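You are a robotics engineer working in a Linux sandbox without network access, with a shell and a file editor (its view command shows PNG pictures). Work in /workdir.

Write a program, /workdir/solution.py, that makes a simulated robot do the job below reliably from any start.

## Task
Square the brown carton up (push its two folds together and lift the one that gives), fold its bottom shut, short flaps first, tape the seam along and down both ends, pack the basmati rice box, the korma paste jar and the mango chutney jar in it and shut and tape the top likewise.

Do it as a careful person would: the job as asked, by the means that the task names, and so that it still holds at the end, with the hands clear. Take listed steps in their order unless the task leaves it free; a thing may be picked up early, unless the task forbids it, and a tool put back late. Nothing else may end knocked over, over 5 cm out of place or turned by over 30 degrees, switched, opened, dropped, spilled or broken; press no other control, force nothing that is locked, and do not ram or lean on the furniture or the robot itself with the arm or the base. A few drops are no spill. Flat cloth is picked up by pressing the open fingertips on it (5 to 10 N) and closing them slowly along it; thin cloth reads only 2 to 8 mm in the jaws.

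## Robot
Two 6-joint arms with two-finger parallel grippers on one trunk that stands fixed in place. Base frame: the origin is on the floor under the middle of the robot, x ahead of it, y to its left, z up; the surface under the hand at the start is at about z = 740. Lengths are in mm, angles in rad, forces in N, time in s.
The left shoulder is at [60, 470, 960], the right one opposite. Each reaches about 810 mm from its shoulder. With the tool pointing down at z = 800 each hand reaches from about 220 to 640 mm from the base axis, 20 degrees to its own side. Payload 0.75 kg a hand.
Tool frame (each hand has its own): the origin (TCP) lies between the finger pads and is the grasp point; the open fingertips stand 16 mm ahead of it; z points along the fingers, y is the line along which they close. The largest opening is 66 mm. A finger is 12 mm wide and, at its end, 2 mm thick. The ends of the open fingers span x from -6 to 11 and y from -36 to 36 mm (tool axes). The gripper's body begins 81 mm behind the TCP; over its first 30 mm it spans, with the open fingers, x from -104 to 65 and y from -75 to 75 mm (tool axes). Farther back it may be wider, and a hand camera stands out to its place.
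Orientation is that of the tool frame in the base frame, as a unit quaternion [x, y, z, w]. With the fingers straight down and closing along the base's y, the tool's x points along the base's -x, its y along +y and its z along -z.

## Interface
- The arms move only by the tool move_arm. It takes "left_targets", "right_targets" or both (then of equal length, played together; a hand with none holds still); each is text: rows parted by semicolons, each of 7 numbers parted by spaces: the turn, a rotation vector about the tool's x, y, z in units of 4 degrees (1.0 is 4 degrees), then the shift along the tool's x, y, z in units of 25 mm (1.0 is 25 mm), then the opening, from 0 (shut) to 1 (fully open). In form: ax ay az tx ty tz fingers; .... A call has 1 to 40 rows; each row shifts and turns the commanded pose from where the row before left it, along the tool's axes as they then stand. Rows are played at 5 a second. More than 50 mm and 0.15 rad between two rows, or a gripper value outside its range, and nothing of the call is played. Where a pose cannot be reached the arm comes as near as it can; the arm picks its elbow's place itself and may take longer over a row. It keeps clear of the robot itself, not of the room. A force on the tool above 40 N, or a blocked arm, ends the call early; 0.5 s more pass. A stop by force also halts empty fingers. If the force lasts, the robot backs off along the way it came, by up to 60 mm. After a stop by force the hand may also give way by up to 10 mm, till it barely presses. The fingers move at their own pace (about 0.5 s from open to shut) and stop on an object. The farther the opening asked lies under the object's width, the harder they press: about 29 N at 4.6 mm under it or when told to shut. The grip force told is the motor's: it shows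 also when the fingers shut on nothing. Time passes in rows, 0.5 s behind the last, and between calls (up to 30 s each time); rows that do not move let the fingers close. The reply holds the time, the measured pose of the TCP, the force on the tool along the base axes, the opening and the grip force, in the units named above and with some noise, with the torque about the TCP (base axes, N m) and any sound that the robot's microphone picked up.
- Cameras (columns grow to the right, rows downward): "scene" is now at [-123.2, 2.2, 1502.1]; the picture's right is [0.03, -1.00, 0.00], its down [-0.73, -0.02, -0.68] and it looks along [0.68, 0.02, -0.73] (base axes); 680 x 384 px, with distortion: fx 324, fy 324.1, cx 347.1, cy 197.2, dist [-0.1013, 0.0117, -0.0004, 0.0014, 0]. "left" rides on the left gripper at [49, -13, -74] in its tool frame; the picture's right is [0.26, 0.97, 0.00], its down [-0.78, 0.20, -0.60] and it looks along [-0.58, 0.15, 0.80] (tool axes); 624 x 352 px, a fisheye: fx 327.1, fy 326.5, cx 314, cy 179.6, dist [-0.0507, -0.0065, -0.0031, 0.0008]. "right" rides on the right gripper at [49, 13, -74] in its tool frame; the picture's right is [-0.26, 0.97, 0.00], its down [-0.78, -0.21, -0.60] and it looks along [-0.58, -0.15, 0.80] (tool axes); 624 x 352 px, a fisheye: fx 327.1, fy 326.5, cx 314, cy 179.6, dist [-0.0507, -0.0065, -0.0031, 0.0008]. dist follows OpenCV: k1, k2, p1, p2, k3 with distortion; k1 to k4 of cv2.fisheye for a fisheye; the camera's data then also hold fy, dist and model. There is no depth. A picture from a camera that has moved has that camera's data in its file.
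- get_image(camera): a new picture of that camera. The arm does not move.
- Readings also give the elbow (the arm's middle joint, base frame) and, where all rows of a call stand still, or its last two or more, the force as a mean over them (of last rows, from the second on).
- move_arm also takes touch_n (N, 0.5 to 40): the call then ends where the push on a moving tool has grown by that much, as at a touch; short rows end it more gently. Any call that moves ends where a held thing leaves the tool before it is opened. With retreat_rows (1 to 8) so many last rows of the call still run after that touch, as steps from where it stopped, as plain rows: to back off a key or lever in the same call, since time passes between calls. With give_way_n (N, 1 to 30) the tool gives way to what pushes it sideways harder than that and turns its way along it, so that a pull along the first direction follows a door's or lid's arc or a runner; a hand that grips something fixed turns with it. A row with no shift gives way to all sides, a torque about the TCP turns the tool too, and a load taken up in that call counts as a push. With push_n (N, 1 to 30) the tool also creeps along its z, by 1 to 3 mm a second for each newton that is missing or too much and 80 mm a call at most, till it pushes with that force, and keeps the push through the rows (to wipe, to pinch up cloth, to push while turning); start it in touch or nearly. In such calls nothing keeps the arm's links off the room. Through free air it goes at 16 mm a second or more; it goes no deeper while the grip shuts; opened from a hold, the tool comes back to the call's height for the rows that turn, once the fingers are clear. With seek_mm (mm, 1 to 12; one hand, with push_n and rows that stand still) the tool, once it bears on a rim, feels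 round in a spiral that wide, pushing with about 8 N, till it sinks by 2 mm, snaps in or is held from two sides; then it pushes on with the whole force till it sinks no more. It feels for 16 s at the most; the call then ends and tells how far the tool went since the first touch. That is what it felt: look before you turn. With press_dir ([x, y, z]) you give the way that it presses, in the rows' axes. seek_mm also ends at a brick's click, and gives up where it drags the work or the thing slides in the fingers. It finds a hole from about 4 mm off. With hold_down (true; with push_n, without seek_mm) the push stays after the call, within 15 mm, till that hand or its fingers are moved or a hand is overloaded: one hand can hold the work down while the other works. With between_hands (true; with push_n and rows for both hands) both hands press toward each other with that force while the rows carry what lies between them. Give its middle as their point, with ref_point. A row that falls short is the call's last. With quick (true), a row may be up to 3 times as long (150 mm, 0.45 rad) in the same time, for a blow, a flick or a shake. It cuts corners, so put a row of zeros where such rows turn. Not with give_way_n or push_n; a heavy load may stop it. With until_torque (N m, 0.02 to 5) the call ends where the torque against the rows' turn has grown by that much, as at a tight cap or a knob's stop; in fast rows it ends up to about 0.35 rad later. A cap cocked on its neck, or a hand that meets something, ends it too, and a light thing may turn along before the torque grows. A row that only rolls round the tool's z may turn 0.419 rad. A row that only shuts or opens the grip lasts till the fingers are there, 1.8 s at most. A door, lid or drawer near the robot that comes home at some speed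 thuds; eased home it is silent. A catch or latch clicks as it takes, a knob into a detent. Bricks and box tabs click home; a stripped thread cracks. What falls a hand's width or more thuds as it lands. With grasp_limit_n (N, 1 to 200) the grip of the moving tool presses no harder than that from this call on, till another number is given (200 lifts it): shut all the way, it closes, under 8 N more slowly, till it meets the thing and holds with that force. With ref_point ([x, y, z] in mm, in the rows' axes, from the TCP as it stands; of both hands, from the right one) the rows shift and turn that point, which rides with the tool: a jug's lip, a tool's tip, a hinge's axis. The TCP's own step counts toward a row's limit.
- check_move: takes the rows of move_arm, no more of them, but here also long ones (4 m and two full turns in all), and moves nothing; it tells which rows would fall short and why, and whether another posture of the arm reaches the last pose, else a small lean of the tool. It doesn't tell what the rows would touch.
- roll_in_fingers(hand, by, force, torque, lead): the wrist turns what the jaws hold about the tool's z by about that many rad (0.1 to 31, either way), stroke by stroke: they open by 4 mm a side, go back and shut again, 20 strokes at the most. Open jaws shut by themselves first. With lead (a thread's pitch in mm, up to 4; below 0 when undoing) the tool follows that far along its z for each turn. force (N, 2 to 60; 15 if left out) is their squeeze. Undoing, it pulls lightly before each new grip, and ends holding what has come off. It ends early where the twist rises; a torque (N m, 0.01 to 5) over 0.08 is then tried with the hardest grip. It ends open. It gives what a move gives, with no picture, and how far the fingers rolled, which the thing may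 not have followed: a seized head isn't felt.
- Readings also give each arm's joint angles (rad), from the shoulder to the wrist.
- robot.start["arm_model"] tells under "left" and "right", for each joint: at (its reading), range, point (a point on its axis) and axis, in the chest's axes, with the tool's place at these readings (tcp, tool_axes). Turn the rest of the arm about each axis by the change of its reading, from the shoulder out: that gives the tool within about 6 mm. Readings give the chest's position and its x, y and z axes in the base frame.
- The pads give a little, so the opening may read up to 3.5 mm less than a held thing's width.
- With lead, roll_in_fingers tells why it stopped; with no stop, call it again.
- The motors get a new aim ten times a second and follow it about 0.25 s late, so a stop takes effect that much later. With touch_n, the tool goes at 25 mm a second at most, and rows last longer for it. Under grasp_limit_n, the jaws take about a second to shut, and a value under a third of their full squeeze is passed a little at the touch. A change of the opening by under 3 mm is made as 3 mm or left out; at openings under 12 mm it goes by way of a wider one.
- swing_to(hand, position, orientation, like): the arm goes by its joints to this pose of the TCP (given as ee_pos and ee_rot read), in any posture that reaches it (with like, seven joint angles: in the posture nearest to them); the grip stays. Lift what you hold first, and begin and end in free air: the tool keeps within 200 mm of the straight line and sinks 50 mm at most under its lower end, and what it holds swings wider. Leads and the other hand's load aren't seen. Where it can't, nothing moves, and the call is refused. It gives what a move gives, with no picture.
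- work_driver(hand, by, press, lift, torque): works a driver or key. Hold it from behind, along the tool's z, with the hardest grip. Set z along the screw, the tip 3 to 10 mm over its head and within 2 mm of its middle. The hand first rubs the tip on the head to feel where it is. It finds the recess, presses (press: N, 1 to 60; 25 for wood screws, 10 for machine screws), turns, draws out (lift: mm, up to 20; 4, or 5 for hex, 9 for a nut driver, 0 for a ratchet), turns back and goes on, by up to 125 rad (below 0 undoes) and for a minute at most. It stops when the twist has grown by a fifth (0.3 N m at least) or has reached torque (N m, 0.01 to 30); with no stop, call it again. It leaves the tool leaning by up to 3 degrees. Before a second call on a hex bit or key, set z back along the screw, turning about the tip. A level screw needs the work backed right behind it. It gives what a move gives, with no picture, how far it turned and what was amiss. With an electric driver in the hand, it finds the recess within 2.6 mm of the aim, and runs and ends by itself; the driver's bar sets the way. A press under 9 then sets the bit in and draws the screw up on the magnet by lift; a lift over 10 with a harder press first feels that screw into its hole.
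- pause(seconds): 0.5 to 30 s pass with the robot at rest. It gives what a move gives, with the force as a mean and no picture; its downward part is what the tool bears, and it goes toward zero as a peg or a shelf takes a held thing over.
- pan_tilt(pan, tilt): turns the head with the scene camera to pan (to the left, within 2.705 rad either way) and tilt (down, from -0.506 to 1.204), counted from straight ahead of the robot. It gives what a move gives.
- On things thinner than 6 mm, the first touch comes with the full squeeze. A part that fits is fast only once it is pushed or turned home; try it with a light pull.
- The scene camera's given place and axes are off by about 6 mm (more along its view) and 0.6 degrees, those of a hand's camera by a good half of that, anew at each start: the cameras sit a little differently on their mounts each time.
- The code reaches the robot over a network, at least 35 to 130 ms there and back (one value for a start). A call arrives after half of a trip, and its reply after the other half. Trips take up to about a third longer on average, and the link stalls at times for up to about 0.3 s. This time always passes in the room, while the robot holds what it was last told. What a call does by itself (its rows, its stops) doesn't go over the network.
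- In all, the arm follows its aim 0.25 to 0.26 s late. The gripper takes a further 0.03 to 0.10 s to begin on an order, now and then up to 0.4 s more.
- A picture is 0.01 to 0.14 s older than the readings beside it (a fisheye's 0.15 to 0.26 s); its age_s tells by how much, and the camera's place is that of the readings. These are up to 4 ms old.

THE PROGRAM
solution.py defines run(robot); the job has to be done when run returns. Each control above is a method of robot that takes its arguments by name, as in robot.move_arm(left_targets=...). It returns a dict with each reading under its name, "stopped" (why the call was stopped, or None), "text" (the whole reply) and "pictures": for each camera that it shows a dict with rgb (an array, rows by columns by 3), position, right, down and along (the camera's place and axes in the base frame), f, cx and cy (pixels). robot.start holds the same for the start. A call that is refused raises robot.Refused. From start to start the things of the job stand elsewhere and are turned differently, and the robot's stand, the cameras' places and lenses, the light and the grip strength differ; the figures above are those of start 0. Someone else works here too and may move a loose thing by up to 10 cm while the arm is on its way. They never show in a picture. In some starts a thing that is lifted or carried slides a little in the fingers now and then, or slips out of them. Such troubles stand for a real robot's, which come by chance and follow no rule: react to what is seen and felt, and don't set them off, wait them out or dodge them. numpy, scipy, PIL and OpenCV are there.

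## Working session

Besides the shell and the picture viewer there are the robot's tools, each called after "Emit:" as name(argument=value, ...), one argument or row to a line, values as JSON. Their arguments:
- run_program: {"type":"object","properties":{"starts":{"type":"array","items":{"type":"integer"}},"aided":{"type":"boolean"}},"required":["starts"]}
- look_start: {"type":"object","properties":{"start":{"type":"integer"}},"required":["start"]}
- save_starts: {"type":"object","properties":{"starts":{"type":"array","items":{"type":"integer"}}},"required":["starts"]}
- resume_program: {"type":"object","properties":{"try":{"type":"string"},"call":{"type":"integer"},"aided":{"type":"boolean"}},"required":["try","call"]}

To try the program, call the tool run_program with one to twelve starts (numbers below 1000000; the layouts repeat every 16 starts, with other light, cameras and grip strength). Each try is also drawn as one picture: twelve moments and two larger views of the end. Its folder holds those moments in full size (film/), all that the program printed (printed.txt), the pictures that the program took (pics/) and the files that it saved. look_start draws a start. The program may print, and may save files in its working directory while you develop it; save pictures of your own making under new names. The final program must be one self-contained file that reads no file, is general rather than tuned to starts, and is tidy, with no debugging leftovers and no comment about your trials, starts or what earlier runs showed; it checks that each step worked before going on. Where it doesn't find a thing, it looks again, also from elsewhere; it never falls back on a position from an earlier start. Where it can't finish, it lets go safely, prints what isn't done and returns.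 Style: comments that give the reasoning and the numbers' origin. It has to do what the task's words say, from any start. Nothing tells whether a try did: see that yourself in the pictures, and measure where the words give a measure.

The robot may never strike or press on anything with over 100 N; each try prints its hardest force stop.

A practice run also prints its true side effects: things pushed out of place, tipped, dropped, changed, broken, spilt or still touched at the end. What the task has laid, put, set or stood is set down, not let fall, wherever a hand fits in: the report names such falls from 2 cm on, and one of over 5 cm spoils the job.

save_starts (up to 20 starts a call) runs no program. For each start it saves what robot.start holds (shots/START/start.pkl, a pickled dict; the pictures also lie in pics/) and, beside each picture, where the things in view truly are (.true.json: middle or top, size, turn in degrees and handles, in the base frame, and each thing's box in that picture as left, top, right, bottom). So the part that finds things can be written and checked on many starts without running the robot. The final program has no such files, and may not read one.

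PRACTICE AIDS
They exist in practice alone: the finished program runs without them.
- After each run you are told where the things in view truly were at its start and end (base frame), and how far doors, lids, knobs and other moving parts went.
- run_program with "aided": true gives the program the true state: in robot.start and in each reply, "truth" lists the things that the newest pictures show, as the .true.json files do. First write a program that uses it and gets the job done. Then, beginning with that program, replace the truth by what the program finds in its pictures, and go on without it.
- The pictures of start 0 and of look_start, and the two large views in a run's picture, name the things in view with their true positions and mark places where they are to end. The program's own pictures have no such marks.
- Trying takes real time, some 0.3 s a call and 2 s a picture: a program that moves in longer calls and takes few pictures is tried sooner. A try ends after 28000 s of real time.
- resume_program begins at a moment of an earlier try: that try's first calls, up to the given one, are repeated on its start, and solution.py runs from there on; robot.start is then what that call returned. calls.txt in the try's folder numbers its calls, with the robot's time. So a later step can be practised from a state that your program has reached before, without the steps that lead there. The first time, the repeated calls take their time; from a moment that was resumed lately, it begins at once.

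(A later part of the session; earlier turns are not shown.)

```bash
cd /workdir && ls && wc -l src/*.py dev/*.py && cat bld && cat src/a_head.py src/b_arms.py
```

```text
__pycache__
bld
dev
last
lg
mk
pics
rr
runs
shots
sl
solution.py
src
st
start0
work
  100 src/a_head.py
  259 src/b_arms.py
   31 src/c_model.py
  639 src/e_job.py
   23 dev/e.py
  100 dev/geo.py
  110 dev/lib.py
   98 dev/lib0.py
  147 dev/over.py
  262 dev/steps.py
   14 dev/x1.py
   25 dev/x_open.py
 1808 total
#!/usr/bin/env python3
# bld [eyes=truth] [last=N] [loud=i:level,...] [from=run@call] [x=extra.py] [final]
import sys,glob,os,py_compile
a=dict(x.split('=',1) if '=' in x else (x,1) for x in sys.argv[1:])
src=''.join(open(f).read() for f in sorted(glob.glob('/workdir/src/*.py')))
if 'final' not in a:
    res=None
    if 'from' in a:
        r,c=a['from'].split('@'); res=(os.path.basename(sorted(glob.glob(f'/workdir/runs/{r}*'))[0]),int(c))
    loud={int(k):int(v) for k,v in (x.split(':') for x in a.get('loud','').split(',') if x)}
    src+=f"\nRESUME={res!r}; EYES={a.get('eyes','truth')!r}; LAST={int(a.get('last',99))}; LOUD={loud!r}\n"+open('/workdir/dev/over.py').read()
    if 'x' in a: src+=open(a['x']).read()
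open('/workdir/solution.py','w').write(src); py_compile.compile('/workdir/solution.py',doraise=True)
"""Squares the brown carton, shuts and tapes its bottom, packs it, and shuts and tapes its top.

Lengths are in mm and angles in degrees, in the robot's base frame.
"""
from collections import namedtuple

import cv2
import numpy as np
from scipy import ndimage, optimize
from scipy.spatial.transform import Rotation

X, Y, Z = np.eye(3)
HANDS = ("left", "right")
SIDE = {"left": 1, "right": -1}
TABLE = 740.0


class Setback(Exception):
    """A step did not go as planned; the job lets go, looks again and goes on from what it sees."""


class GiveUp(Exception):
    """The job cannot be carried on."""


# ------------------------------------------------------------------------------------------------
# Geometry
# ------------------------------------------------------------------------------------------------

def vec(*numbers):
    return np.array(numbers, float)


def norm(v):
    return float(np.linalg.norm(v))


def unit(v):
    return np.asarray(v, float) / np.linalg.norm(v)


def level(v):
    return vec(v[0], v[1], 0)


def sin(degrees):
    return np.sin(np.radians(degrees))


def cos(degrees):
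    return np.cos(np.radians(degrees))


def heading(degrees):
    return vec(cos(degrees), sin(degrees), 0)


def bearing(v):
    return float(np.degrees(np.arctan2(v[1], v[0])))


def wrap(degrees, period=360):
    return (degrees + period / 2) % period - period / 2


def turn(axis, degrees):
    return Rotation.from_rotvec(unit(axis) * np.radians(degrees)).as_matrix()


def angle_between(first, second):
    return float(np.degrees(Rotation.from_matrix(first.T @ second).magnitude()))


def tool_axes(fingers, jaws):
    """The tool's axes with its fingers along one direction, closing as nearly as may be along another."""
    z = unit(fingers)
    y = unit(jaws - z * (jaws @ z))
    return np.column_stack([np.cross(y, z), y, z])


class Frame:
    """A place on the table. w points along the bearing psi and u a quarter turn to the left of it.

    For the carton, u runs along its long walls toward the left hand's end, w away from the robot.
    """

    def __init__(self, centre, psi):
        self.c, self.psi = level(centre), float(psi)
        self.w, self.u = heading(psi), heading(psi + 90)

    def at(self, u, w, z):
        return self.c + u * self.u + w * self.w + z * Z

    def local(self, point):
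        d = point - self.c
        return vec(d @ self.u, d @ self.w, d[2])

    def near(self, other, mm, degrees):
        return norm(self.c - other.c) <= mm and abs(wrap(self.psi - other.psi)) <= degrees


# ------------------------------------------------------------------------------------------------
# The arms
# ------------------------------------------------------------------------------------------------

# Sizes from robot.start["arm_model"]. The upper arm is cranked by 60 mm over its 300 mm.
SHOULDER = {h: vec(60, 470 * SIDE[h], 960) for h in HANDS}
UPPER_ARM, FOREARM, WRIST_TO_TCP = 305.9, 300.0, 199.7
CRANK = np.degrees(np.arctan2(60, 300))
JOINT_LOW = vec(-172, -102, 4, -172, -103, -173)
JOINT_HIGH = vec(172, 69.5, 176, 172, 124, 173)
# From shoulder to wrist. A straighter arm magnifies its joints' friction till the robot stops it for force.
STRETCH, FULL_STRETCH = 575, 597
TIP = 16             # the fingertips stand this far ahead of the TCP
OPENING = 66
DOWN = tool_axes(-Z, Y)


class Pose(namedtuple("Pose", "p axes grip", defaults=[None])):
    """The TCP's place, the tool's axes and the opening (0 to 1; None leaves it as it is)."""

    def shifted(self, step):
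        return self._replace(p=self.p + step)

    def gripping(self, grip):
        return self._replace(grip=grip)


# Straight ahead of each shoulder the arms hide nothing of the work from the head's camera.
HOME = {h: Pose(vec(300, 470 * SIDE[h], 1060), DOWN) for h in HANDS}


def stretch(hand, pose):
    return norm(pose.p - WRIST_TO_TCP * pose.axes[:, 2] - SHOULDER[hand])


def joints_for(hand, pose):
    """Waist, shoulder, elbow, roll, pitch and twist for a pose, with the elbow up; None if too far."""
    d = pose.p - WRIST_TO_TCP * pose.axes[:, 2] - SHOULDER[hand]
    length = norm(d)
    if length > FULL_STRETCH:
        return None
    ahead = unit(level(d))
    side = np.cross(Z, ahead)
    rise = np.arctan2(d[2], d @ ahead) + np.arccos(
        (UPPER_ARM ** 2 + length ** 2 - FOREARM ** 2) / (2 * UPPER_ARM * length))
    fore = unit(d - UPPER_ARM * (ahead * np.cos(rise) + Z * np.sin(rise)))
    shoulder = 90 - np.degrees(rise) - CRANK
    elbow = 90 - np.degrees(np.arctan2(fore[2], fore @ ahead)) - shoulder
    _, y, z = pose.axes.T
    up = np.cross(fore, side)
    roll = np.arctan2(z @ side, -(z @ up))
    hinge = side * np.cos(roll) + up * np.sin(roll)
    pitch = np.arccos(np.clip(fore @ z, -1, 1))
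    twist = np.arctan2(np.cross(hinge, y) @ z, hinge @ y)
    return vec(bearing(ahead), shoulder, elbow, *np.degrees([roll, pitch, twist]))


def pose_for(hand, joints):
    waist, shoulder, elbow, roll, pitch, twist = joints
    ahead, side = heading(waist), heading(waist + 90)
    upper = ahead * sin(shoulder + CRANK) + Z * cos(shoulder + CRANK)
    fore = ahead * sin(shoulder + elbow) + Z * cos(shoulder + elbow)
    up = np.cross(fore, side)
    z = fore * cos(pitch) + (side * sin(roll) - up * cos(roll)) * sin(pitch)
    hinge = side * cos(roll) + up * sin(roll)
    y = hinge * cos(twist) + np.cross(z, hinge) * sin(twist)
    return Pose(SHOULDER[hand] + UPPER_ARM * upper + FOREARM * fore + WRIST_TO_TCP * z, tool_axes(z, y))


def within_reach(hand, pose, axis=None, limit=STRETCH):
    """The pose, leaned about its TCP (about the given axis, else toward the shoulder) till the arm reaches it."""
    if axis is None:
        axis = np.cross(pose.axes[:, 2], SHOULDER[hand] - pose.p)
    for degrees in range(60):
        leaned = min((pose._replace(axes=turn(axis, sign * degrees) @ pose.axes) for sign in (1, -1)),
                     key=lambda option: stretch(hand, option))
        if stretch(hand, leaned) <= limit and joints_for(hand, leaned)[1] <= 66:
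            return leaned
    raise Setback(f"the {hand} hand cannot reach {pose.p.round()}")


def either_way(hand, pose, twist):
    """The jaws grip alike after half a turn: the way round that leaves the last joint nearer to twist."""
    def miss(option):
        return abs(joints_for(hand, within_reach(hand, option))[5] - twist)
    return min((pose, pose._replace(axes=pose.axes @ turn(Z, 180))), key=miss)


def fingers_at(hand, tip, outward, lean, camera, grip=0):
    """Fingertips at a point, the wrist leaned outward, the hand's camera turned from there by so many degrees."""
    x = turn(Z, camera) @ outward
    axes = turn(np.cross(Z, outward), lean) @ tool_axes(-Z, np.cross(-Z, x))
    return within_reach(hand, Pose(tip - TIP * axes[:, 2], axes, grip))


def overreach(hand, point, force):
    """How far beyond a point the soft arm must aim to push on it with a force (N).

    The waist gives about 0.75 degrees per N m and shoulder and elbow a third of that; along the
    arm only the wrist gives.
    """
    out = level(point - SHOULDER[hand])
    lever = out @ out / 1000
    ahead = unit(out)
    side = np.cross(Z, ahead)
    return (side * (force @ side) * (0.013 * lever + 0.3) + ahead * (force @ ahead) * 0.3
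            + Z * force[2] * (0.0045 * lever + 0.2))


class Arms:
    """Moves the arms by absolute poses. The robot takes steps from its last aim, so that is kept here."""

    def __init__(self, robot):
        self.robot, self.reply = robot, robot.start
        self.aim = {h: self.measured(h).gripping(min(1, self.width(h) / OPENING)) for h in HANDS}
        self.heard = ""

    def call(self, control, **arguments):
        try:
            reply = getattr(self.robot, control)(**arguments)
        except self.robot.Refused as refusal:
            raise Setback(f"{control} was refused: {refusal}") from None
        if "left_ee_pos" in reply:
            self.reply = reply
        self.heard += " ".join(line for line in reply["text"].splitlines() if line.startswith("heard"))
        return reply

    def measured(self, hand):
        return Pose(vec(*self.reply[hand + "_ee_pos"]), Rotation.from_quat(self.reply[hand + "_ee_rot"]).as_matrix())

    def width(self, hand):
        return self.reply[hand + "_width"]

    def force(self, hand):
        return vec(*self.reply[hand + "_contact_force"])

    def play(self, paths, **options):
        """Plays a pose a row for each hand. A call that ends early is a setback."""
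        for hand, path in paths.items():
            joints = [joints_for(hand, pose) for pose in path]
            if any(q is None or (q < JOINT_LOW).any() or (q > JOINT_HIGH).any() for q in joints):
                raise Setback(f"the {hand} arm cannot follow its way to {path[-1].p.round()}")
        for first in range(0, max(map(len, paths.values())), 40):
            rows = {}
            for hand, path in paths.items():
                lines = []
                for pose in path[first:first + 40]:
                    last = self.aim[hand]
                    pose = pose.gripping(last.grip if pose.grip is None else pose.grip)
                    spin = np.degrees(Rotation.from_matrix(last.axes.T @ pose.axes).as_rotvec()) / 4
                    shift = last.axes.T @ (pose.p - last.p) / 25
                    lines.append(" ".join(f"{n:.4f}" for n in (*spin, *shift, pose.grip)))
                    self.aim[hand] = pose
                rows[hand + "_targets"] = ";".join(lines)
            reply = self.call("move_arm", **rows, **options)
            if reply["stopped"] or "out of reach" in reply["text"] or "clear of" in reply["text"]:
                for hand in paths:
                    self.aim[hand] = self.measured(hand).gripping(self.aim[hand].grip)
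                raise Setback(reply["stopped"] or "an arm fell short of its way")

    def glide(self, ways, step=30, spin=6, rest=0, **options):
        """Straight lines through each hand's pose or poses, the hands abreast, at most step mm and spin degrees a row."""
        ways = {h: [way] if isinstance(way, Pose) else way for h, way in ways.items()}
        paths = {h: [self.aim[h]] for h in ways}
        for goals in zip(*ways.values()):
            legs = [(paths[h][-1], goal) for h, goal in zip(ways, goals)]
            count = int(np.ceil(max(max(norm(b.p - a.p) / step, angle_between(a.axes, b.axes) / spin, 1)
                                    for a, b in legs)))
            for hand, (a, b) in zip(ways, legs):
                swing = Rotation.from_matrix(a.axes.T @ b.axes).as_rotvec()
                paths[hand] += [Pose(a.p + (b.p - a.p) * t, a.axes @ Rotation.from_rotvec(swing * t).as_matrix(), b.grip)
                                for t in np.arange(1, count + 1) / count]
        self.play({h: path[1:] + path[-1:] * rest for h, path in paths.items()}, **options)

    def shift(self, steps, **options):
        self.glide({h: self.aim[h].shifted(step) for h, step in steps.items()}, **options)

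    def raised(self, hand, height):
        """The hand's aim, straight up to at least this height, leaned if the arm needs that."""
        return within_reach(hand, self.aim[hand].shifted(Z * max(0, height - self.aim[hand].p[2])))

    def grip(self, openings):
        """Four still rows let the fingers get there."""
        self.glide({h: self.aim[h].gripping(opening) for h, opening in openings.items()}, rest=3)

    def let_go(self, openings):
        """Takes the sideways strain out of the arms first, or they would spring off and take a light thing along."""
        self.glide({h: [self.aim[h].shifted(level(self.measured(h).p - self.aim[h].p)).gripping(grip)
                        for grip in (self.aim[h].grip, opening)] for h, opening in openings.items()}, rest=3)

    def swing(self, goals, step=42, spin=8):
        """Through free air by the joints, which takes a long turn of the tool the way round that the wrist allows."""
        ends = {h: (joints_for(h, self.aim[h]), joints_for(h, goal)) for h, goal in goals.items()}
        if any(q is None for pair in ends.values() for q in pair):
            raise Setback("a pose is out of reach")
        count = 1
        while True:
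            paths = {h: [pose_for(h, a + (b - a) * t).gripping(goals[h].grip) for t in np.linspace(0, 1, count + 1)]
                     for h, (a, b) in ends.items()}
            if all(norm(b.p - a.p) < step and angle_between(a.axes, b.axes) < spin
                   for path in paths.values() for a, b in zip(path, path[1:])):
                return self.play({h: path[1:] for h, path in paths.items()})
            count += 1 + count // 6

    def put_at(self, hand, pose):
        """The robot's own joint move. Its aim is absolute, so it also mends ours after stops and pushes."""
        waist, shoulder, elbow, roll, pitch, twist = np.radians(joints_for(hand, pose))
        sign = -SIDE[hand]
        self.call("swing_to", hand=hand, position=pose.p.tolist(),
                  orientation=Rotation.from_matrix(pose.axes).as_quat().tolist(),
                  like=[float(q) for q in (sign * waist, shoulder, 0, elbow, sign * roll, pitch, sign * twist)])
        self.aim[hand] = pose.gripping(self.aim[hand].grip)

    def settle(self, points, weights=(1, 1, 0), within=5):
        """Weight and friction leave the tool off its aim: move the aim by the miss. Friction swallows less than 5 mm."""
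        for _ in range(2):
            misses = {h: (point - self.measured(h).p) * weights for h, point in points.items()}
            misses = {h: miss for h, miss in misses.items() if norm(miss) > within}
            if not misses:
                return
            self.shift(misses, step=8, rest=1)

    def set_down(self, heights):
        """Lowers hands, expected to meet the table at those readings, till they stop following their aim."""
        self.shift({h: Z * min(0, z + 9 - self.measured(h).p[2]) for h, z in heights.items()}, step=8, rest=1)
        sinking = list(heights)
        free = {h: self.force(h)[2] for h in heights}
        for _ in range(9):
            before = {h: self.measured(h).p[2] for h in sinking}
            self.shift({h: -4 * Z for h in sinking}, rest=1)
            sinking = [h for h in sinking if before[h] > heights[h] + 13
                       or before[h] - self.measured(h).p[2] > 1.5 and self.force(h)[2] < max(free[h], 4) + 5]
            if not sinking:
                return
        raise Setback(f"the {sinking[0]} hand does not come down where the table should be")

    @staticmethod
    def aside(hand, pose, height):
        """A pose over the work and nearer to the hand's shoulder, where the tool can turn clear of the other hand."""
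        p = pose.p + 110 * unit(level(SHOULDER[hand] - pose.p))
        return within_reach(hand, pose._replace(p=vec(p[0], p[1], max(p[2], height))))

    def come(self, goals, height):
        """From home to poses over the work, whose highest part the fingertips clear at the given height."""
        self.swing({h: self.aside(h, goal, height) for h, goal in goals.items()})
        self.glide({h: [within_reach(h, goal.shifted(Z * max(0, height - goal.p[2]))), goal]
                    for h, goal in goals.items()}, step=25, rest=1)

    def leave(self, hands, height):
        """Straight up to the given height, aside and home."""
        ways = {}
        for hand in hands:
            over = self.raised(hand, height)
            ways[hand] = [over, self.aside(hand, over, height)]
        self.glide(ways, step=20)
        for hand in hands:
            self.put_at(hand, HOME[hand])
```

```bash
cd /workdir && cat src/c_model.py && cat dev/over.py
```

```text
# ------------------------------------------------------------------------------------------------
# The things of the job, as measured
# ------------------------------------------------------------------------------------------------

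HALF_LONG, HALF_SHORT, CARD = 110, 75, 3.5     # half the carton's inside, and the card's thickness
HALF_WALL, FLAP = 51, 76
SHORT_DROP = 4                                 # the short flaps hinge one card's thickness under the long ones
LYING, BOTTOM_UP, ON_SIDE, UPRIGHT = "lying", "bottom up", "on its side", "upright"
# Height of the upper long flaps' hinges: on its open top flaps, and on its shut bottom.
HINGE = {BOTTOM_UP: TABLE + 177, UPRIGHT: TABLE + 105}


class Carton(namedtuple("Carton", "stance frame shear flaps")):
    """Shear is the angle at the left fold: 2 when flat, 90 when square.

    Flaps are the bottom's left, right, front and back, then the top's: 0 in line with the wall,
    90 shut. The frame is at the middle of the lowest wall when lying, else at the carton's middle.
    """


Good = namedtuple("Good", "p yaw")
RICE, KORMA, MANGO = "rice box", "korma jar", "mango jar"
GOODS = (RICE, KORMA, MANGO)
RICE_HALF, JAR_RADIUS, GOOD_HEIGHT = (52.5, 23), 27, 69



def discs(name, middle, yaw):
    """Middles of the jar-sized discs that cover a thing: the rice box counts as three in a row."""
    return [middle + along * heading(yaw) for along in ((-32, 0, 32) if name == RICE else (0,))]

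# ---------------- development overlay ----------------
import os, pickle, sys, traceback, time
np.set_printoptions(precision=1, suppress=True, linewidth=220)
TRUTH = {}; FRESH = set(); N = [0]
def _short(n): return n.replace('brown carton ', '')
_call = Arms.call
def call(self, control, **k):
    N[0] += 1
    try: r = _call(self, control, **k)
    except Setback:
        N[0] -= 1; raise
    if control in ('get_image', 'move_arm') and r.get('truth'): FRESH.clear()
    for t in r.get('truth', []):
        TRUTH[_short(t['name'])] = t
        if control in ('get_image', 'move_arm'): FRESH.add(_short(t['name']))
    for l in r['text'].split('\n'):
        if not l.startswith(('time', 'left_', 'right_', 'chest', 'head pan', 'taken', 'stops so far', 'left joints allow', 'right joints allow', 'heard: rip')) or 'snap' in l or 'thud' in l: print(f'    >>[{N[0]}]', l[:250])
    if control == 'get_image':
        c = k['camera']; os.makedirs('p', exist_ok=True); p = r['pictures'][c]
        pickle.dump((p, r.get('truth'), {a: v for a, v in self.reply.items() if a not in ('pictures', 'truth')}, dict(NOTE)), open(f'p/{N[0]:03d}{c[0]}.pkl', 'wb'))
    elif VERBOSE[0] and control in ('move_arm', 'swing_to'):
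        hs = [h for h in HANDS if h + '_targets' in k or k.get('hand') == h]
        print(f'  [{N[0]}]', *[f'{h[0]} {self.measured(h).p.round().astype(int)} e{(self.measured(h).p - self.aim[h].p).round().astype(int)} F{self.force(h).round().astype(int)} w{self.width(h)} |' for h in hs], brief() if control == 'move_arm' else '')
        if VERBOSE[0] > 1: NOTE['what'] = 'film'; self.call('get_image', camera='scene')
    return r
Arms.call = call
VERBOSE = [0]; NOTE = {}
WALLS = ('left', 'right', 'front', 'back')
def angles(all=False):
    return ' '.join(''.join(w[0] for w in k.split()) + f"={TRUTH[k]['now']:.0f}" for k in sorted(FRESH) if 'now' in TRUTH[k] and 1.5 < abs(TRUTH[k]['now']) and (k == "left wall" or not 88 < TRUTH[k]["now"] < 92) and k not in ('back wall', 'right wall'))
def brief():
    try: c = true_carton(TRUTH, FRESH, JOB[0].carton)
    except Exception: c = None
    return (f"({c.frame.c[0]:.0f},{c.frame.c[1]:.0f}) {wrap(c.frame.psi):.0f} t{NOTE['tilt']:.0f} " if c else '') + angles()
def true_carton(T, fresh, guess=None):
    sh = next((f(T[k]['now']) for k, f in (('left wall', lambda a: a), ('right wall', lambda a: a), ('back wall', lambda a: 180 - a)) if k in fresh and 'now' in T[k]), T['left wall']['now'] if 'left wall' in T else guess.shear if guess else 90)
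    d = vec(-sin(sh), -cos(sh), 0)
    mid = {'front': -76.75 * d, 'back': 76.75 * d, 'left': 111.75 * Y, 'right': -111.75 * Y}
    if sh < 60:
        o = -75 * d; n = vec(-cos(sh), sin(sh), 0); e = 3.5 * X
        mid = {'front': o, 'back': -o - e, 'left': 110 * Y - e, 'right': -110 * Y}
    A, B = [], []
    for s in WALLS:
        k = 'brown carton' if s == 'front' else s + ' wall'
        if k in fresh: A.append(mid[s]); B.append(T[k]['centre'])
        for end, z in (('bottom', -1), ('top', 1)):
            k = f'{s} {end} flap'
            if k in fresh: A.append(mid[s] + z * Z * (51 if s in ('front', 'back') else 47)); B.append(T[k]['pivot'])
    if 'brown carton' in fresh and 'inside' in fresh:
        C = vec(*T['brown carton']['centre']); y = heading(T['brown carton']['yaw']); y = y * np.sign(y @ (guess.frame.u if guess else Y))
        A += [mid['front'] + vec(-76.5, 0, -45), mid['front'] + 100 * Y]; B += [T['inside']['top'], C + 100 * y]
    if len(A) < 3: return None
    A, B = np.array(A), np.array(B, float); R = Rotation.align_vectors(B - B.mean(0), A - A.mean(0))[0].as_matrix(); c = B.mean(0) - R @ A.mean(0)
    st = max(((LYING, -R[2, 0]), (ON_SIDE, R[2, 0]), (UPRIGHT, R[2, 2]), (BOTTOM_UP, -R[2, 2]), ('end', abs(R[2, 1]))), key=lambda x: x[1])
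    if st[0] == LYING: c = c + R @ mid['front']
    flaps = tuple(T[k]['now'] if k in T else (guess.flaps[i] if guess else 0) for i, k in enumerate(f'{s} {e} flap' for e in ('bottom', 'top') for s in WALLS))
    out = Carton(st[0], Frame(c, bearing(R[:, 1]) - 90), sh, flaps); NOTE['tilt'] = np.degrees(np.arccos(min(1, st[1]))); NOTE['z'] = c[2]
    return out
def tell(c): return f'{c.stance} {c.frame.c[:2]} psi {wrap(c.frame.psi):.1f} sh {c.shear:.0f} flaps {np.round(c.flaps).astype(int)}'
TNAME = {RICE: 'basmati rice box', KORMA: 'korma paste jar', MANGO: 'mango chutney jar'}
def true_gun(T):
    g = T['red tape gun']; return Frame(g['centre'], g['yaw'])
def true_roller(T, axes):
    g = T['red tape gun']; C = vec(*g['centre']); e = unit(C - g['handles'][0]); up = -(axes @ turn(Y, -GUN_LEAN))[:, 2]
    gz = unit(up - e * (e @ up)); gx = turn(gz, -10.36) @ e
    return C + 138 * gx - 55 * np.cross(gz, gx)
class TruthEyes:
    def __init__(s, arms): s.arms = arms
    def pic(s, cam, what, **k): NOTE.clear(); NOTE.update(what=what, **k); return s.arms.call('get_image', camera=cam)
    def calibrate(s):
        a = s.arms; a.call('pan_tilt', pan=-0.04, tilt=0.88)
        for l, r in (((340, 70, 870), (340, -190, 870)), ((430, 190, 860), (450, -400, 860))):
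            g = {'left': fingers_at('left', vec(*l), Y, 20, 90), 'right': fingers_at('right', vec(*r), -Y, 20, -90)}
            a.swing({h: p.shifted(60 * Z) for h, p in g.items()}); a.glide(g, rest=2); s.pic('scene', 'calib')
        for h in HANDS: a.put_at(h, HOME[h])
    def flat_carton(s): return s.carton(Carton(LYING, LYING_AT, 2, (0,) * 8))
    def carton(s, guess):
        s.pic('scene', 'carton', guess=(guess.stance, guess.frame.c, guess.frame.psi, guess.shear, guess.flaps)); c = true_carton(TRUTH, FRESH, guess); n = N[0]
        for cam in ('right',):
            if c is None or (guess.shear < 80 and not FRESH & {'left wall', 'right wall', 'back wall'}):
                had = set(FRESH); s.pic(cam, 'extra'); FRESH.update(had); c = true_carton(TRUTH, FRESH, guess)
        if c is not None: pickle.dump((c.stance, c.frame.c, c.frame.psi, c.shear, c.flaps, NOTE['tilt'], NOTE['z']), open(f'p/{n:03d}.true', 'wb'))
        if c is None: print('   no carton in truth', FRESH); return guess
        print(f'   [{N[0]}]', tell(c), f"tilt {NOTE['tilt']:.0f} z {NOTE['z']:.0f}", '' if c.stance == guess.stance else 'WRONG STANCE')
        if c.stance != guess.stance: raise GiveUp('stance')
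        return c
    def goods(s):
        s.pic('scene', 'goods'); return {n: Good(level(TRUTH[t]['centre']), TRUTH[t]['yaw']) for n, t in TNAME.items() if t in TRUTH}
    def good_under_hand(s, name, good):
        s.pic('left', 'good', name=name, guess=(good.p, good.yaw)); t = TRUTH[TNAME[name]]; print('    ', name, t['centre'], t['yaw'], t.get('tilt'), 'was', good.p[:2])
        return Good(level(t['centre']), t['yaw'])
    def room(s, name, goods):
        star = TRUTH['gold star']['centre'] if 'gold star' in TRUTH else (395, 245, 0); print('   star', star if 'gold star' in TRUTH else None)
        D = [(g.p + a * heading(g.yaw), 27) for n, g in goods.items() if n != name for a in ((-30, 0, 30) if n == RICE else (0,))] + [(level(star), 30)]
        D += [(level(star) + vec(-65 + i * 62, 61 + 31 * i + j * 62, 0), 15) for i in range(2) for j in range(3)] + [(level(star) + vec(90 + 20 * i, 25 + j * 20, 0), 22) for j in range(8) for i in range(3)] + [(level(star) + vec(235, 150 + j * 40, 0), 30) for j in range(7)]
        return lambda P: np.minimum(np.min([np.linalg.norm(P - c, axis=1) - r for c, r in D], 0), P[:, 0] - (star[0] - 215) + 10)
    def gun(s):
        s.pic('scene', 'gun')
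        if 'red tape gun' not in FRESH:
            s.arms.put_at('right', Pose(vec(400, -500, 1020), DOWN)); s.pic('right', 'gun')
        return true_gun(TRUTH)
    def gun_under_hand(s, gun):
        s.pic('right', 'gun hover', guess=(gun.c, gun.psi)); g = true_gun(TRUTH)
        if not g.near(gun, 3, 2): print('   GUN MOVED', g.c, gun.c)
        return g
    def tape_on(s, carton):
        a, f = s.arms, carton.frame; pose = within_reach('right', Pose(f.at(-205, -15, HINGE[carton.stance] + 60), turn(Z, f.psi + 90) @ DOWN, 1))
        a.swing({'right': pose}); a.glide({'right': pose}, rest=1); s.pic('right', 'far end', guess=(carton.stance, f.c, f.psi)); a.put_at('right', HOME['right'])
    def roller(s, guess):
        s.pic('scene', 'roller', guess=guess); m = s.arms.measured('right')
        if 'red tape gun' not in FRESH: print('   gun not in truth'); return guess
        r = m.axes.T @ (true_roller(TRUTH, m.axes) - m.p); print(f'   [{N[0]}] roller', turn(Y, GUN_LEAN) @ r, JOB[0].carton.frame.local(m.p + m.axes @ r)); return r
if EYES == "truth": Eyes = TruthEyes
import warnings; warnings.simplefilter("ignore")
JOB = []
def save(job, i):
    os.makedirs('state', exist_ok=True); a = job.arms
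    st = dict(job={k: v for k, v in vars(job).items() if k not in ('arms', 'eyes')}, aim=a.aim, eyes={k: v for k, v in vars(job.eyes).items() if k != 'arms'}, i=i, T=TRUTH, reply={k: v for k, v in a.reply.items() if k != 'pictures'})
    import io
    class P(pickle.Pickler):
        def reducer_override(s, o):
            if type(o).__name__ in ('Pose', 'Carton', 'Good'): return dict, ({'_t': type(o).__name__, 'a': tuple(o)},)
            if type(o).__name__ == 'Frame': return dict, ({'_t': 'Frame', 'a': (o.c, o.psi)},)
            return NotImplemented
    P(open(f'state/{N[0]}.pkl', 'wb')).dump(st)
def revive(o):
    if isinstance(o, dict): return globals()[o['_t']](*map(revive, o['a'])) if '_t' in o else {k: revive(v) for k, v in o.items()}
    if type(o) in (list, tuple): return type(o)(map(revive, o))
    return o
def run(robot):
    old = sys.stdout; sys.stdout = open('log.txt', 'w', buffering=1)
    try:
        job = Job(robot); JOB.append(job); first = 0
        if RESUME:
            st = revive(pickle.load(open(f'/workdir/runs/{RESUME[0]}/state/{RESUME[1]}.pkl', 'rb')))
            vars(job).update(st['job']); job.arms.aim = st['aim']; vars(job.eyes).update(st['eyes']); first = st['i']; TRUTH.update(st['T']); N[0] = RESUME[1]; job.arms.reply = st['reply']
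        for i in range(first, min(LAST + 1, len(Job.STEPS))):
            save(job, i); VERBOSE[0] = LOUD.get(i, 1); print(f'== {i} {Job.STEPS[i]} @{N[0]} t={job.arms.reply["time"]:.0f} real {time.time() - T0:.0f}')
            getattr(job, Job.STEPS[i])()
        save(job, i + 1); print('== done @', N[0], f'real {time.time() - T0:.0f}')
    except Exception:
        print(''.join(traceback.format_exc().splitlines(True)[-14:]).replace('~', '').replace('^', ''))
        try: NOTE['what'] = 'film'; job.arms.call('get_image', camera='scene')
        except Exception: pass
    sys.stdout = old
T0 = time.time()
```

```bash
cd /workdir && sed -n 1,330p src/e_job.py
```

```text
# ------------------------------------------------------------------------------------------------
# The job
# ------------------------------------------------------------------------------------------------

# Where the carton is worked on. Only near this place and turn do both hands reach all its flaps
# and the tape gun both its end walls.
WORK = Frame((342, -52), 58)
LYING_AT = Frame((415, -85), 0)
STANDING_AT = Frame((352, -50), 0)
# What the carton and the left fingers sweep: while it lies, and while it is turned over.
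SWEPT = ([LYING_AT.at(u, w, 0) for u in (-300, 135) for w in (-127, 127)] + [LYING_AT.at(240, 0, 0)]
         + [WORK.at(u, w, 0) for u in (-120, 120) for w in (-90, 170)])

GUN_LEAN = 45
ROLLER = turn(Y, -GUN_LEAN) @ vec(192, 30, 0)


def both(make):
    return {hand: make(hand, SIDE[hand]) for hand in HANDS}


def on_flap(hand, frame, outward, half, hinge, angle, radius, lean, camera, gap=6, aside=0):
    """Fingertips gap mm outside a flap that stands at an angle, radius mm from its hinge."""
    tip = (frame.c + outward * (half - radius * sin(angle) + gap * cos(angle))
           + Z * (hinge + radius * cos(angle) + gap * sin(angle)) + aside)
    return fingers_at(hand, tip, outward, lean, camera)


def on_short_flap(hand, frame, stance, angle, radius, lean, push=0, **more):
    outward = SIDE[hand] * frame.u
    pose = on_flap(hand, frame, outward, HALF_LONG, HINGE[stance] - SHORT_DROP, angle, radius, lean, -135, **more)
    return pose.shifted(overreach(hand, pose.p, -push * outward))


def on_long_flap(hand, frame, stance, angle, radius=60, gap=6, up=0):
    s = SIDE[hand]
    tip = frame.at(s * 18, s * (HALF_SHORT - radius * sin(angle) + gap * cos(angle)),
                   HINGE[stance] + radius * cos(angle) + gap * sin(angle) + up)
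    return fingers_at(hand, tip, s * unit(frame.u + 0.8 * frame.w), 30, 180)


def pinching(frame, point, pitch, swung=0):
    """Jaws that close on a flap whose hinge runs along u, the fingers pitched down from w."""
    fingers = frame.w * cos(pitch) - Z * sin(pitch)
    return Pose(point, tool_axes(fingers, np.cross(frame.u, fingers)) @ turn(Y, swung))


class Job:
    def __init__(self, robot):
        self.arms = Arms(robot)
        self.eyes = Eyes(self.arms)
        self.carton = None
        self.goods = {}
        self.packed = []
        self.gun_rest = None
        self.roller = ROLLER

    def look(self, **expected):
        self.carton = self.eyes.carton(self.carton._replace(**expected))
        return self.carton.frame

    def begin(self):
        for hand in HANDS:
            self.arms.put_at(hand, HOME[hand])
        self.eyes.calibrate()
        self.carton = self.eyes.flat_carton()

    # --- goods ---------------------------------------------------------------------------------

    @staticmethod
    def grip_on(name, good):
        p = vec(good.p[0], good.p[1], TABLE + 57)
        if name == RICE:
            pose = either_way("left", Pose(p, tool_axes(-Z, heading(good.yaw + 90))), 0)
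        else:
            pose = Pose(p, tool_axes(-Z, np.cross(Z, p - SHOULDER["left"])))
        return pose

    def pick(self, name):
        arms = self.arms
        for _ in range(4):
            good = self.goods[name]
            upright = self.grip_on(name, good)
            grip = within_reach("left", upright)
            hover = grip.shifted(48 * Z)
            arms.swing({"left": within_reach("left", grip.shifted(190 * Z)).gripping(1)})
            arms.glide({"left": hover}, step=20, rest=1)
            arms.settle({"left": hover.p})
            seen = self.eyes.good_under_hand(name, good)
            self.goods[name] = seen
            if norm(seen.p - good.p) < 15:
                break
            arms.glide({"left": within_reach("left", grip.shifted(190 * Z))})
        else:
            raise Setback(f"the {name} does not stay put")
        arms.shift({"left": level(seen.p - good.p) + Z * (grip.p[2] - arms.measured("left").p[2])}, step=8, rest=1)
        arms.settle({"left": grip.p + level(seen.p - good.p)}, weights=(1, 1, 1))
        arms.grip({"left": 0})
        if not 36 < arms.width("left") < 58:
            raise Setback(f"the {name} is not in the jaws")
        return upright.axes.T @ grip.axes, arms.measured("left").p[2] - TABLE

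    def put(self, name, pose, height, over):
        arms = self.arms
        arms.glide({"left": arms.raised("left", over)}, step=15)
        arms.swing({"left": within_reach("left", pose.shifted(Z * (over - pose.p[2])))}, step=25, spin=6)
        pose, hover = (within_reach("left", pose.shifted(Z * up), limit=FULL_STRETCH - 8) for up in (height, height + 75))
        arms.glide({"left": hover}, step=12, rest=1)
        arms.settle({"left": hover.p})
        arms.glide({"left": pose._replace(p=arms.aim["left"].p - 45 * Z)}, step=8)
        arms.set_down({"left": pose.p[2]})
        arms.grip({"left": (arms.width("left") + 11) / OPENING})
        arms.glide({"left": arms.raised("left", over)}, step=12)

    def off_the_work(self, points):
        """How far each point lies outside what the work sweeps, the flat carton's present place included."""
        corners = SWEPT + [self.carton.frame.at(u, w, 0) for u, w in ((135, -127), (235, 0), (135, 127))]
        hull = cv2.convexHull(np.float32(corners)[:, :2].copy())
        return np.array([-cv2.pointPolygonTest(hull, (p[0], p[1]), True) for p in points])

    def in_the_way(self, name):
        good = self.goods[name]
        return (self.off_the_work(discs(name, good.p, good.yaw)).min() < JAR_RADIUS + 22
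                or stretch("left", self.grip_on(name, good)) > STRETCH)

    def parking(self, name, room):
        """The roomiest spot near the work, and outside it, where the hand can take the thing from straight above."""
        x, y = np.mgrid[260:620:8, 100:520:8]
        spots = np.stack([x.ravel(), y.ravel(), 0 * x.ravel()], 1).astype(float)
        reach = np.linalg.norm(spots - level(SHOULDER["left"]), axis=1)
        spots = spots[(reach > 235) & (reach < 558)]
        best = None
        for yaw in (90, 135, 0) if name == RICE else (0,):
            outside = np.min([self.off_the_work(disc) for disc in discs(name, spots, yaw)], 0) - JAR_RADIUS
            free = np.min([room(disc) for disc in discs(name, spots, yaw)], 0) - JAR_RADIUS
            cost = outside + 10 * np.maximum(0, 30 - free) + 1e4 * ((outside < 36) | (free < 10))
            if best is None or cost.min() < best[0]:
                best = cost.min(), Good(spots[cost.argmin()], yaw)
        if best[0] >= 1e4:
            raise GiveUp(f"there is no room to put the {name} aside")
        return best[1]

    def make_room(self):
        while True:
            self.goods = self.eyes.goods()
            names = [name for name in GOODS if self.in_the_way(name)]
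            if not names:
                return
            name = min(names, key=lambda n: norm(self.goods[n].p - SHOULDER["left"]))
            spot = self.parking(name, self.eyes.room(name, self.goods))
            lean, height = self.pick(name)
            # A leaned grip must keep its lean; turn it so that the wrist stays bent, off its singular straight.
            plain = self.grip_on(name, spot)
            options = [Pose(plain.p, turn(Z, spin) @ plain.axes @ lean)
                       for spin in ((0, 180) if name == RICE else (0, 60, -60, 120, -120))]

            def awkward(pose):
                q = joints_for("left", pose)
                if q is None or (pose.p - 104 * pose.axes[:, 0])[0] < 200:
                    return 1e3
                return abs(q[5]) / 10 + max(0, abs(q[5]) - 160) * 10 + max(0, 25 - q[4]) * 2

            self.put(name, Pose(spot.p + TABLE * Z, min(options, key=awkward).axes), height, TABLE + 165)
            self.arms.put_at("left", HOME["left"])

    def pack(self):
        arms = self.arms
        for name, u, w in ((RICE, 60, 0), (KORMA, -2, -32), (MANGO, -2, 32)):
            frame = self.look()
            self.goods.update(self.eyes.goods())
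            lean, height = self.pick(name)
            pose = Pose(frame.at(u, w, TABLE + 2 * CARD), tool_axes(-Z, frame.u * np.sign(w or 1)))
            pose = either_way("left", pose.shifted(height * Z), 0).shifted(-height * Z) if name == RICE else pose
            self.put(name, pose, height, TABLE + 255)
            arms.put_at("left", HOME["left"])
            self.packed.append(name)

    # --- squaring up ---------------------------------------------------------------------------

    @staticmethod
    def at_folds(frame, shear=0, push=0, gap=0, up=0, jaws=0, left=None):
        """Fingertips at the lying carton's folds, pushing them together with so many N.

        The right hand is leaned as far as the tape gun beside it allows. With its jaws apart,
        its outer finger stands on the table and its inner finger is the one that pushes.
        The left hand leans toward its shoulder, unless its lean and camera are given.
        """
        inner = (jaws / 2 + 2) * (frame.u * cos(25) + Z * sin(25))
        fold = {"left": frame.at(112 + gap, 0, TABLE + 1 + up),
                "right": frame.at(-110 - 152 * cos(shear) - gap, 0, TABLE + 152 * sin(shear) + up)
                + 2 * inner[2] * Z - inner}
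        line = unit(fold["left"] - fold["right"])
        hold = {"left": (frame.u, *left) if left else (heading(110), 30, 90),
                "right": (-frame.u, 25, -90, jaws / OPENING)}
        share = {"left": -0.65, "right": 1}
        return lambda hand: fingers_at(
            hand, fold[hand] + overreach(hand, fold[hand], share[hand] * push * line), *hold[hand])

    def land_at_folds(self, frame, hands, **hold):
        """Feels for the table beside the folds; gives what to add to each hand's poses to be level with it."""
        arms = self.arms
        hover, beside = (self.at_folds(frame, gap=15, up=up, **hold) for up in (30, 0))
        arms.come({h: hover(h) for h in hands}, TABLE + 160)
        arms.settle({h: hover(h).p for h in hands})
        if not self.look().near(frame, 10, 4):
            raise Setback("the carton has been moved")
        arms.set_down({h: beside(h).p[2] + 2 for h in hands})
        return {h: Z * (arms.measured(h).p[2] - beside(h).p[2]) for h in hands}

    def through(self, offsets, *ways, **options):
        self.arms.glide({h: [way(h).shifted(offset) for way in ways] for h, offset in offsets.items()}, **options)

    def fetch(self):
        """Slides the flat carton to where both hands work well; never to the right, where the tape gun lies."""
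        frame = self.look()
        place = Frame((LYING_AT.c[0], max(LYING_AT.c[1], frame.c[1])), 0)
        met = frame
        while norm(level(met.at(HALF_LONG, 0, 0) - SHOULDER["left"])) > 655:
            met = Frame(met.at(5, 0, 0), met.psi)
        if not met.near(frame, 10, 1):
            place, push, hands = Frame(met.at(15, 0, 0), met.psi), 0, ["right"]
        elif not frame.near(place, 20, 7):
            push, hands = 8, HANDS
        else:
            return True
        skim = {h: offset + 7 * Z for h, offset in self.land_at_folds(frame, hands).items()}
        halfway = Frame((frame.c + place.c) / 2, (frame.psi + place.psi) / 2)
        self.through(skim, self.at_folds(frame, gap=15), self.at_folds(frame),
                     *[self.at_folds(stage, push=push) for stage in (frame, halfway, place)], step=8, spin=2, rest=1)
        self.through(skim, self.at_folds(place), self.at_folds(place, gap=18, up=10), step=10)
        self.arms.leave(hands, TABLE + 160)
        self.carton = self.carton._replace(frame=place)

    def fetch_all(self):
        for _ in range(4):
            if self.fetch():
                return

    def span(self):
        left, right = (pose.p + TIP * pose.axes[:, 2] for pose in map(self.arms.measured, HANDS))
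        return norm(left - right)

    def close_in(self, frame, hold):
        """The left tip stays on the table, and the right one slides the carton up to it.

        A fingertip pushed along the table can dig in, so its aim never leads by more than 10 N, and rises if it sticks.
        """
        arms = self.arms
        offsets = self.land_at_folds(frame, HANDS, **hold)
        offsets["right"] += 4 * Z
        for _ in range(8):
            before = self.span()
            aim = arms.aim["right"]
            ahead = 22 + frame.u @ (arms.measured("right").p - aim.p)
            height = self.at_folds(frame, **hold)("right").p[2] + offsets["right"][2]
            arms.shift({"right": ahead * frame.u + (height - aim.p[2]) * Z}, step=7, rest=1)
            if before - self.span() < 4:
                if self.span() < 380 + hold["jaws"] / 2:
                    break
                offsets["right"] += 2 * Z
        for hand in HANDS:
            offsets[hand] += frame.u * (frame.u @ (arms.measured(hand).p - self.at_folds(frame, **hold)(hand).p))
        return offsets

    def open_up(self, jaws=16.5, left=(37, 90)):
        """Flat, the walls are a toggle only 3 mm off its dead point, which gives only to a push right at the creases.

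        The right crease is 8.7 mm high: jaws 16.5 mm apart and leaned by 25 degrees put the inner tip there.
        """
        arms, frame, hold = self.arms, self.carton.frame, dict(jaws=jaws, left=left)
        offsets = self.close_in(frame, hold)

        def stage(shear, push=0, **more):
            return self.at_folds(frame, shear, push, **hold, **more)

        self.through(offsets, stage(0, 15), step=7, rest=1)
        flat = self.span()
        self.through(offsets, stage(8, 25), stage(12, 25), step=6, rest=3)
        self.through(offsets, stage(20, 20), stage(36, 14), step=6, rest=2)
        # Opened by 30 degrees, the folds are 12 mm nearer to each other.
        if not 8 < flat - self.span() < 45:
            self.through(offsets, stage(15, 8), stage(0, 5), stage(0, gap=10, up=15), step=7)
            raise Setback("the flat carton does not open")
        # Any farther, and the left wall would meet the left gripper.
        self.through(offsets, stage(48, 9), stage(62, 7), stage(75, 5), step=8, spin=3, rest=2)
        self.through(offsets, stage(55, 3), stage(35, up=5), stage(35, gap=45, up=15), step=12, spin=4)
        arms.leave(HANDS, TABLE + 200)
        self.look(frame=Frame(frame.at(15, 0, 0), frame.psi), shear=30)

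    def stand_up(self):
        arms = self.arms
        frame, shear = self.carton.frame, self.carton.shear
        hinge = frame.at(-150 * cos(shear), -HALF_WALL, TABLE + 6 + 150 * sin(shear))

        def flap(angle):
            return hinge + 56 * (Z * sin(angle) - frame.w * cos(angle))

        before = pinching(frame, flap(0) - 26 * frame.w + 32 * Z, 50).gripping(1)
        arms.swing({"right": before.shifted(110 * Z)})
        arms.glide({"right": before}, step=20)
        arms.glide({"right": pinching(frame, flap(0) + 5 * Z, 42)}, step=10, spin=3, rest=1)
        # The jaws lift the flap into their own slant as they shut, or they would press the carton flat again.
        arms.glide({"right": [pinching(frame, flap(angle) + 10 * Z, 42).gripping(opening)
                              for angle, opening in ((14, 0.8), (28, 0.5), (42, 0.25), (42, 0))]}, step=8, rest=3)
        if arms.width("right") < 1.5:
            raise Setback("the bottom flap is not in the jaws")
        stand = STANDING_AT.at(-75 * cos(shear), 75 * sin(shear), HINGE[BOTTOM_UP] + 62)
        arms.glide({"right": [pinching(frame, flap(42) + 50 * Z, 50),
                              pinching(frame, flap(42) + 110 * Z + 15 * frame.w, 65),
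                              pinching(STANDING_AT, stand + 50 * Z, 90)]}, step=15, spin=4, rest=1)
        arms.set_down({"right": stand[2] + 6})
        arms.let_go({"right": 0.45})
        arms.leave(["right"], TABLE + 300)
        self.look(stance=BOTTOM_UP, frame=STANDING_AT, shear=32)

    def pinch_short_flaps(self, twist):
        """Takes both upper short flaps; gives the hands' poses for any place and shear of the carton."""
        arms, carton = self.arms, self.carton
        height = HINGE[carton.stance] - SHORT_DROP + 68

        def plain(frame, shear, s):
            jaws = heading(frame.psi + shear)
            return Pose(frame.at(s * HALF_LONG, 0, height) + 18 * s * np.cross(jaws, Z), tool_axes(-Z, jaws))

        spin = both(lambda h, s: plain(carton.frame, carton.shear, s).axes.T
                    @ either_way(h, plain(carton.frame, carton.shear, s), twist).axes)

        def poses(frame, shear, up=0):
            def pose(h, s):
```

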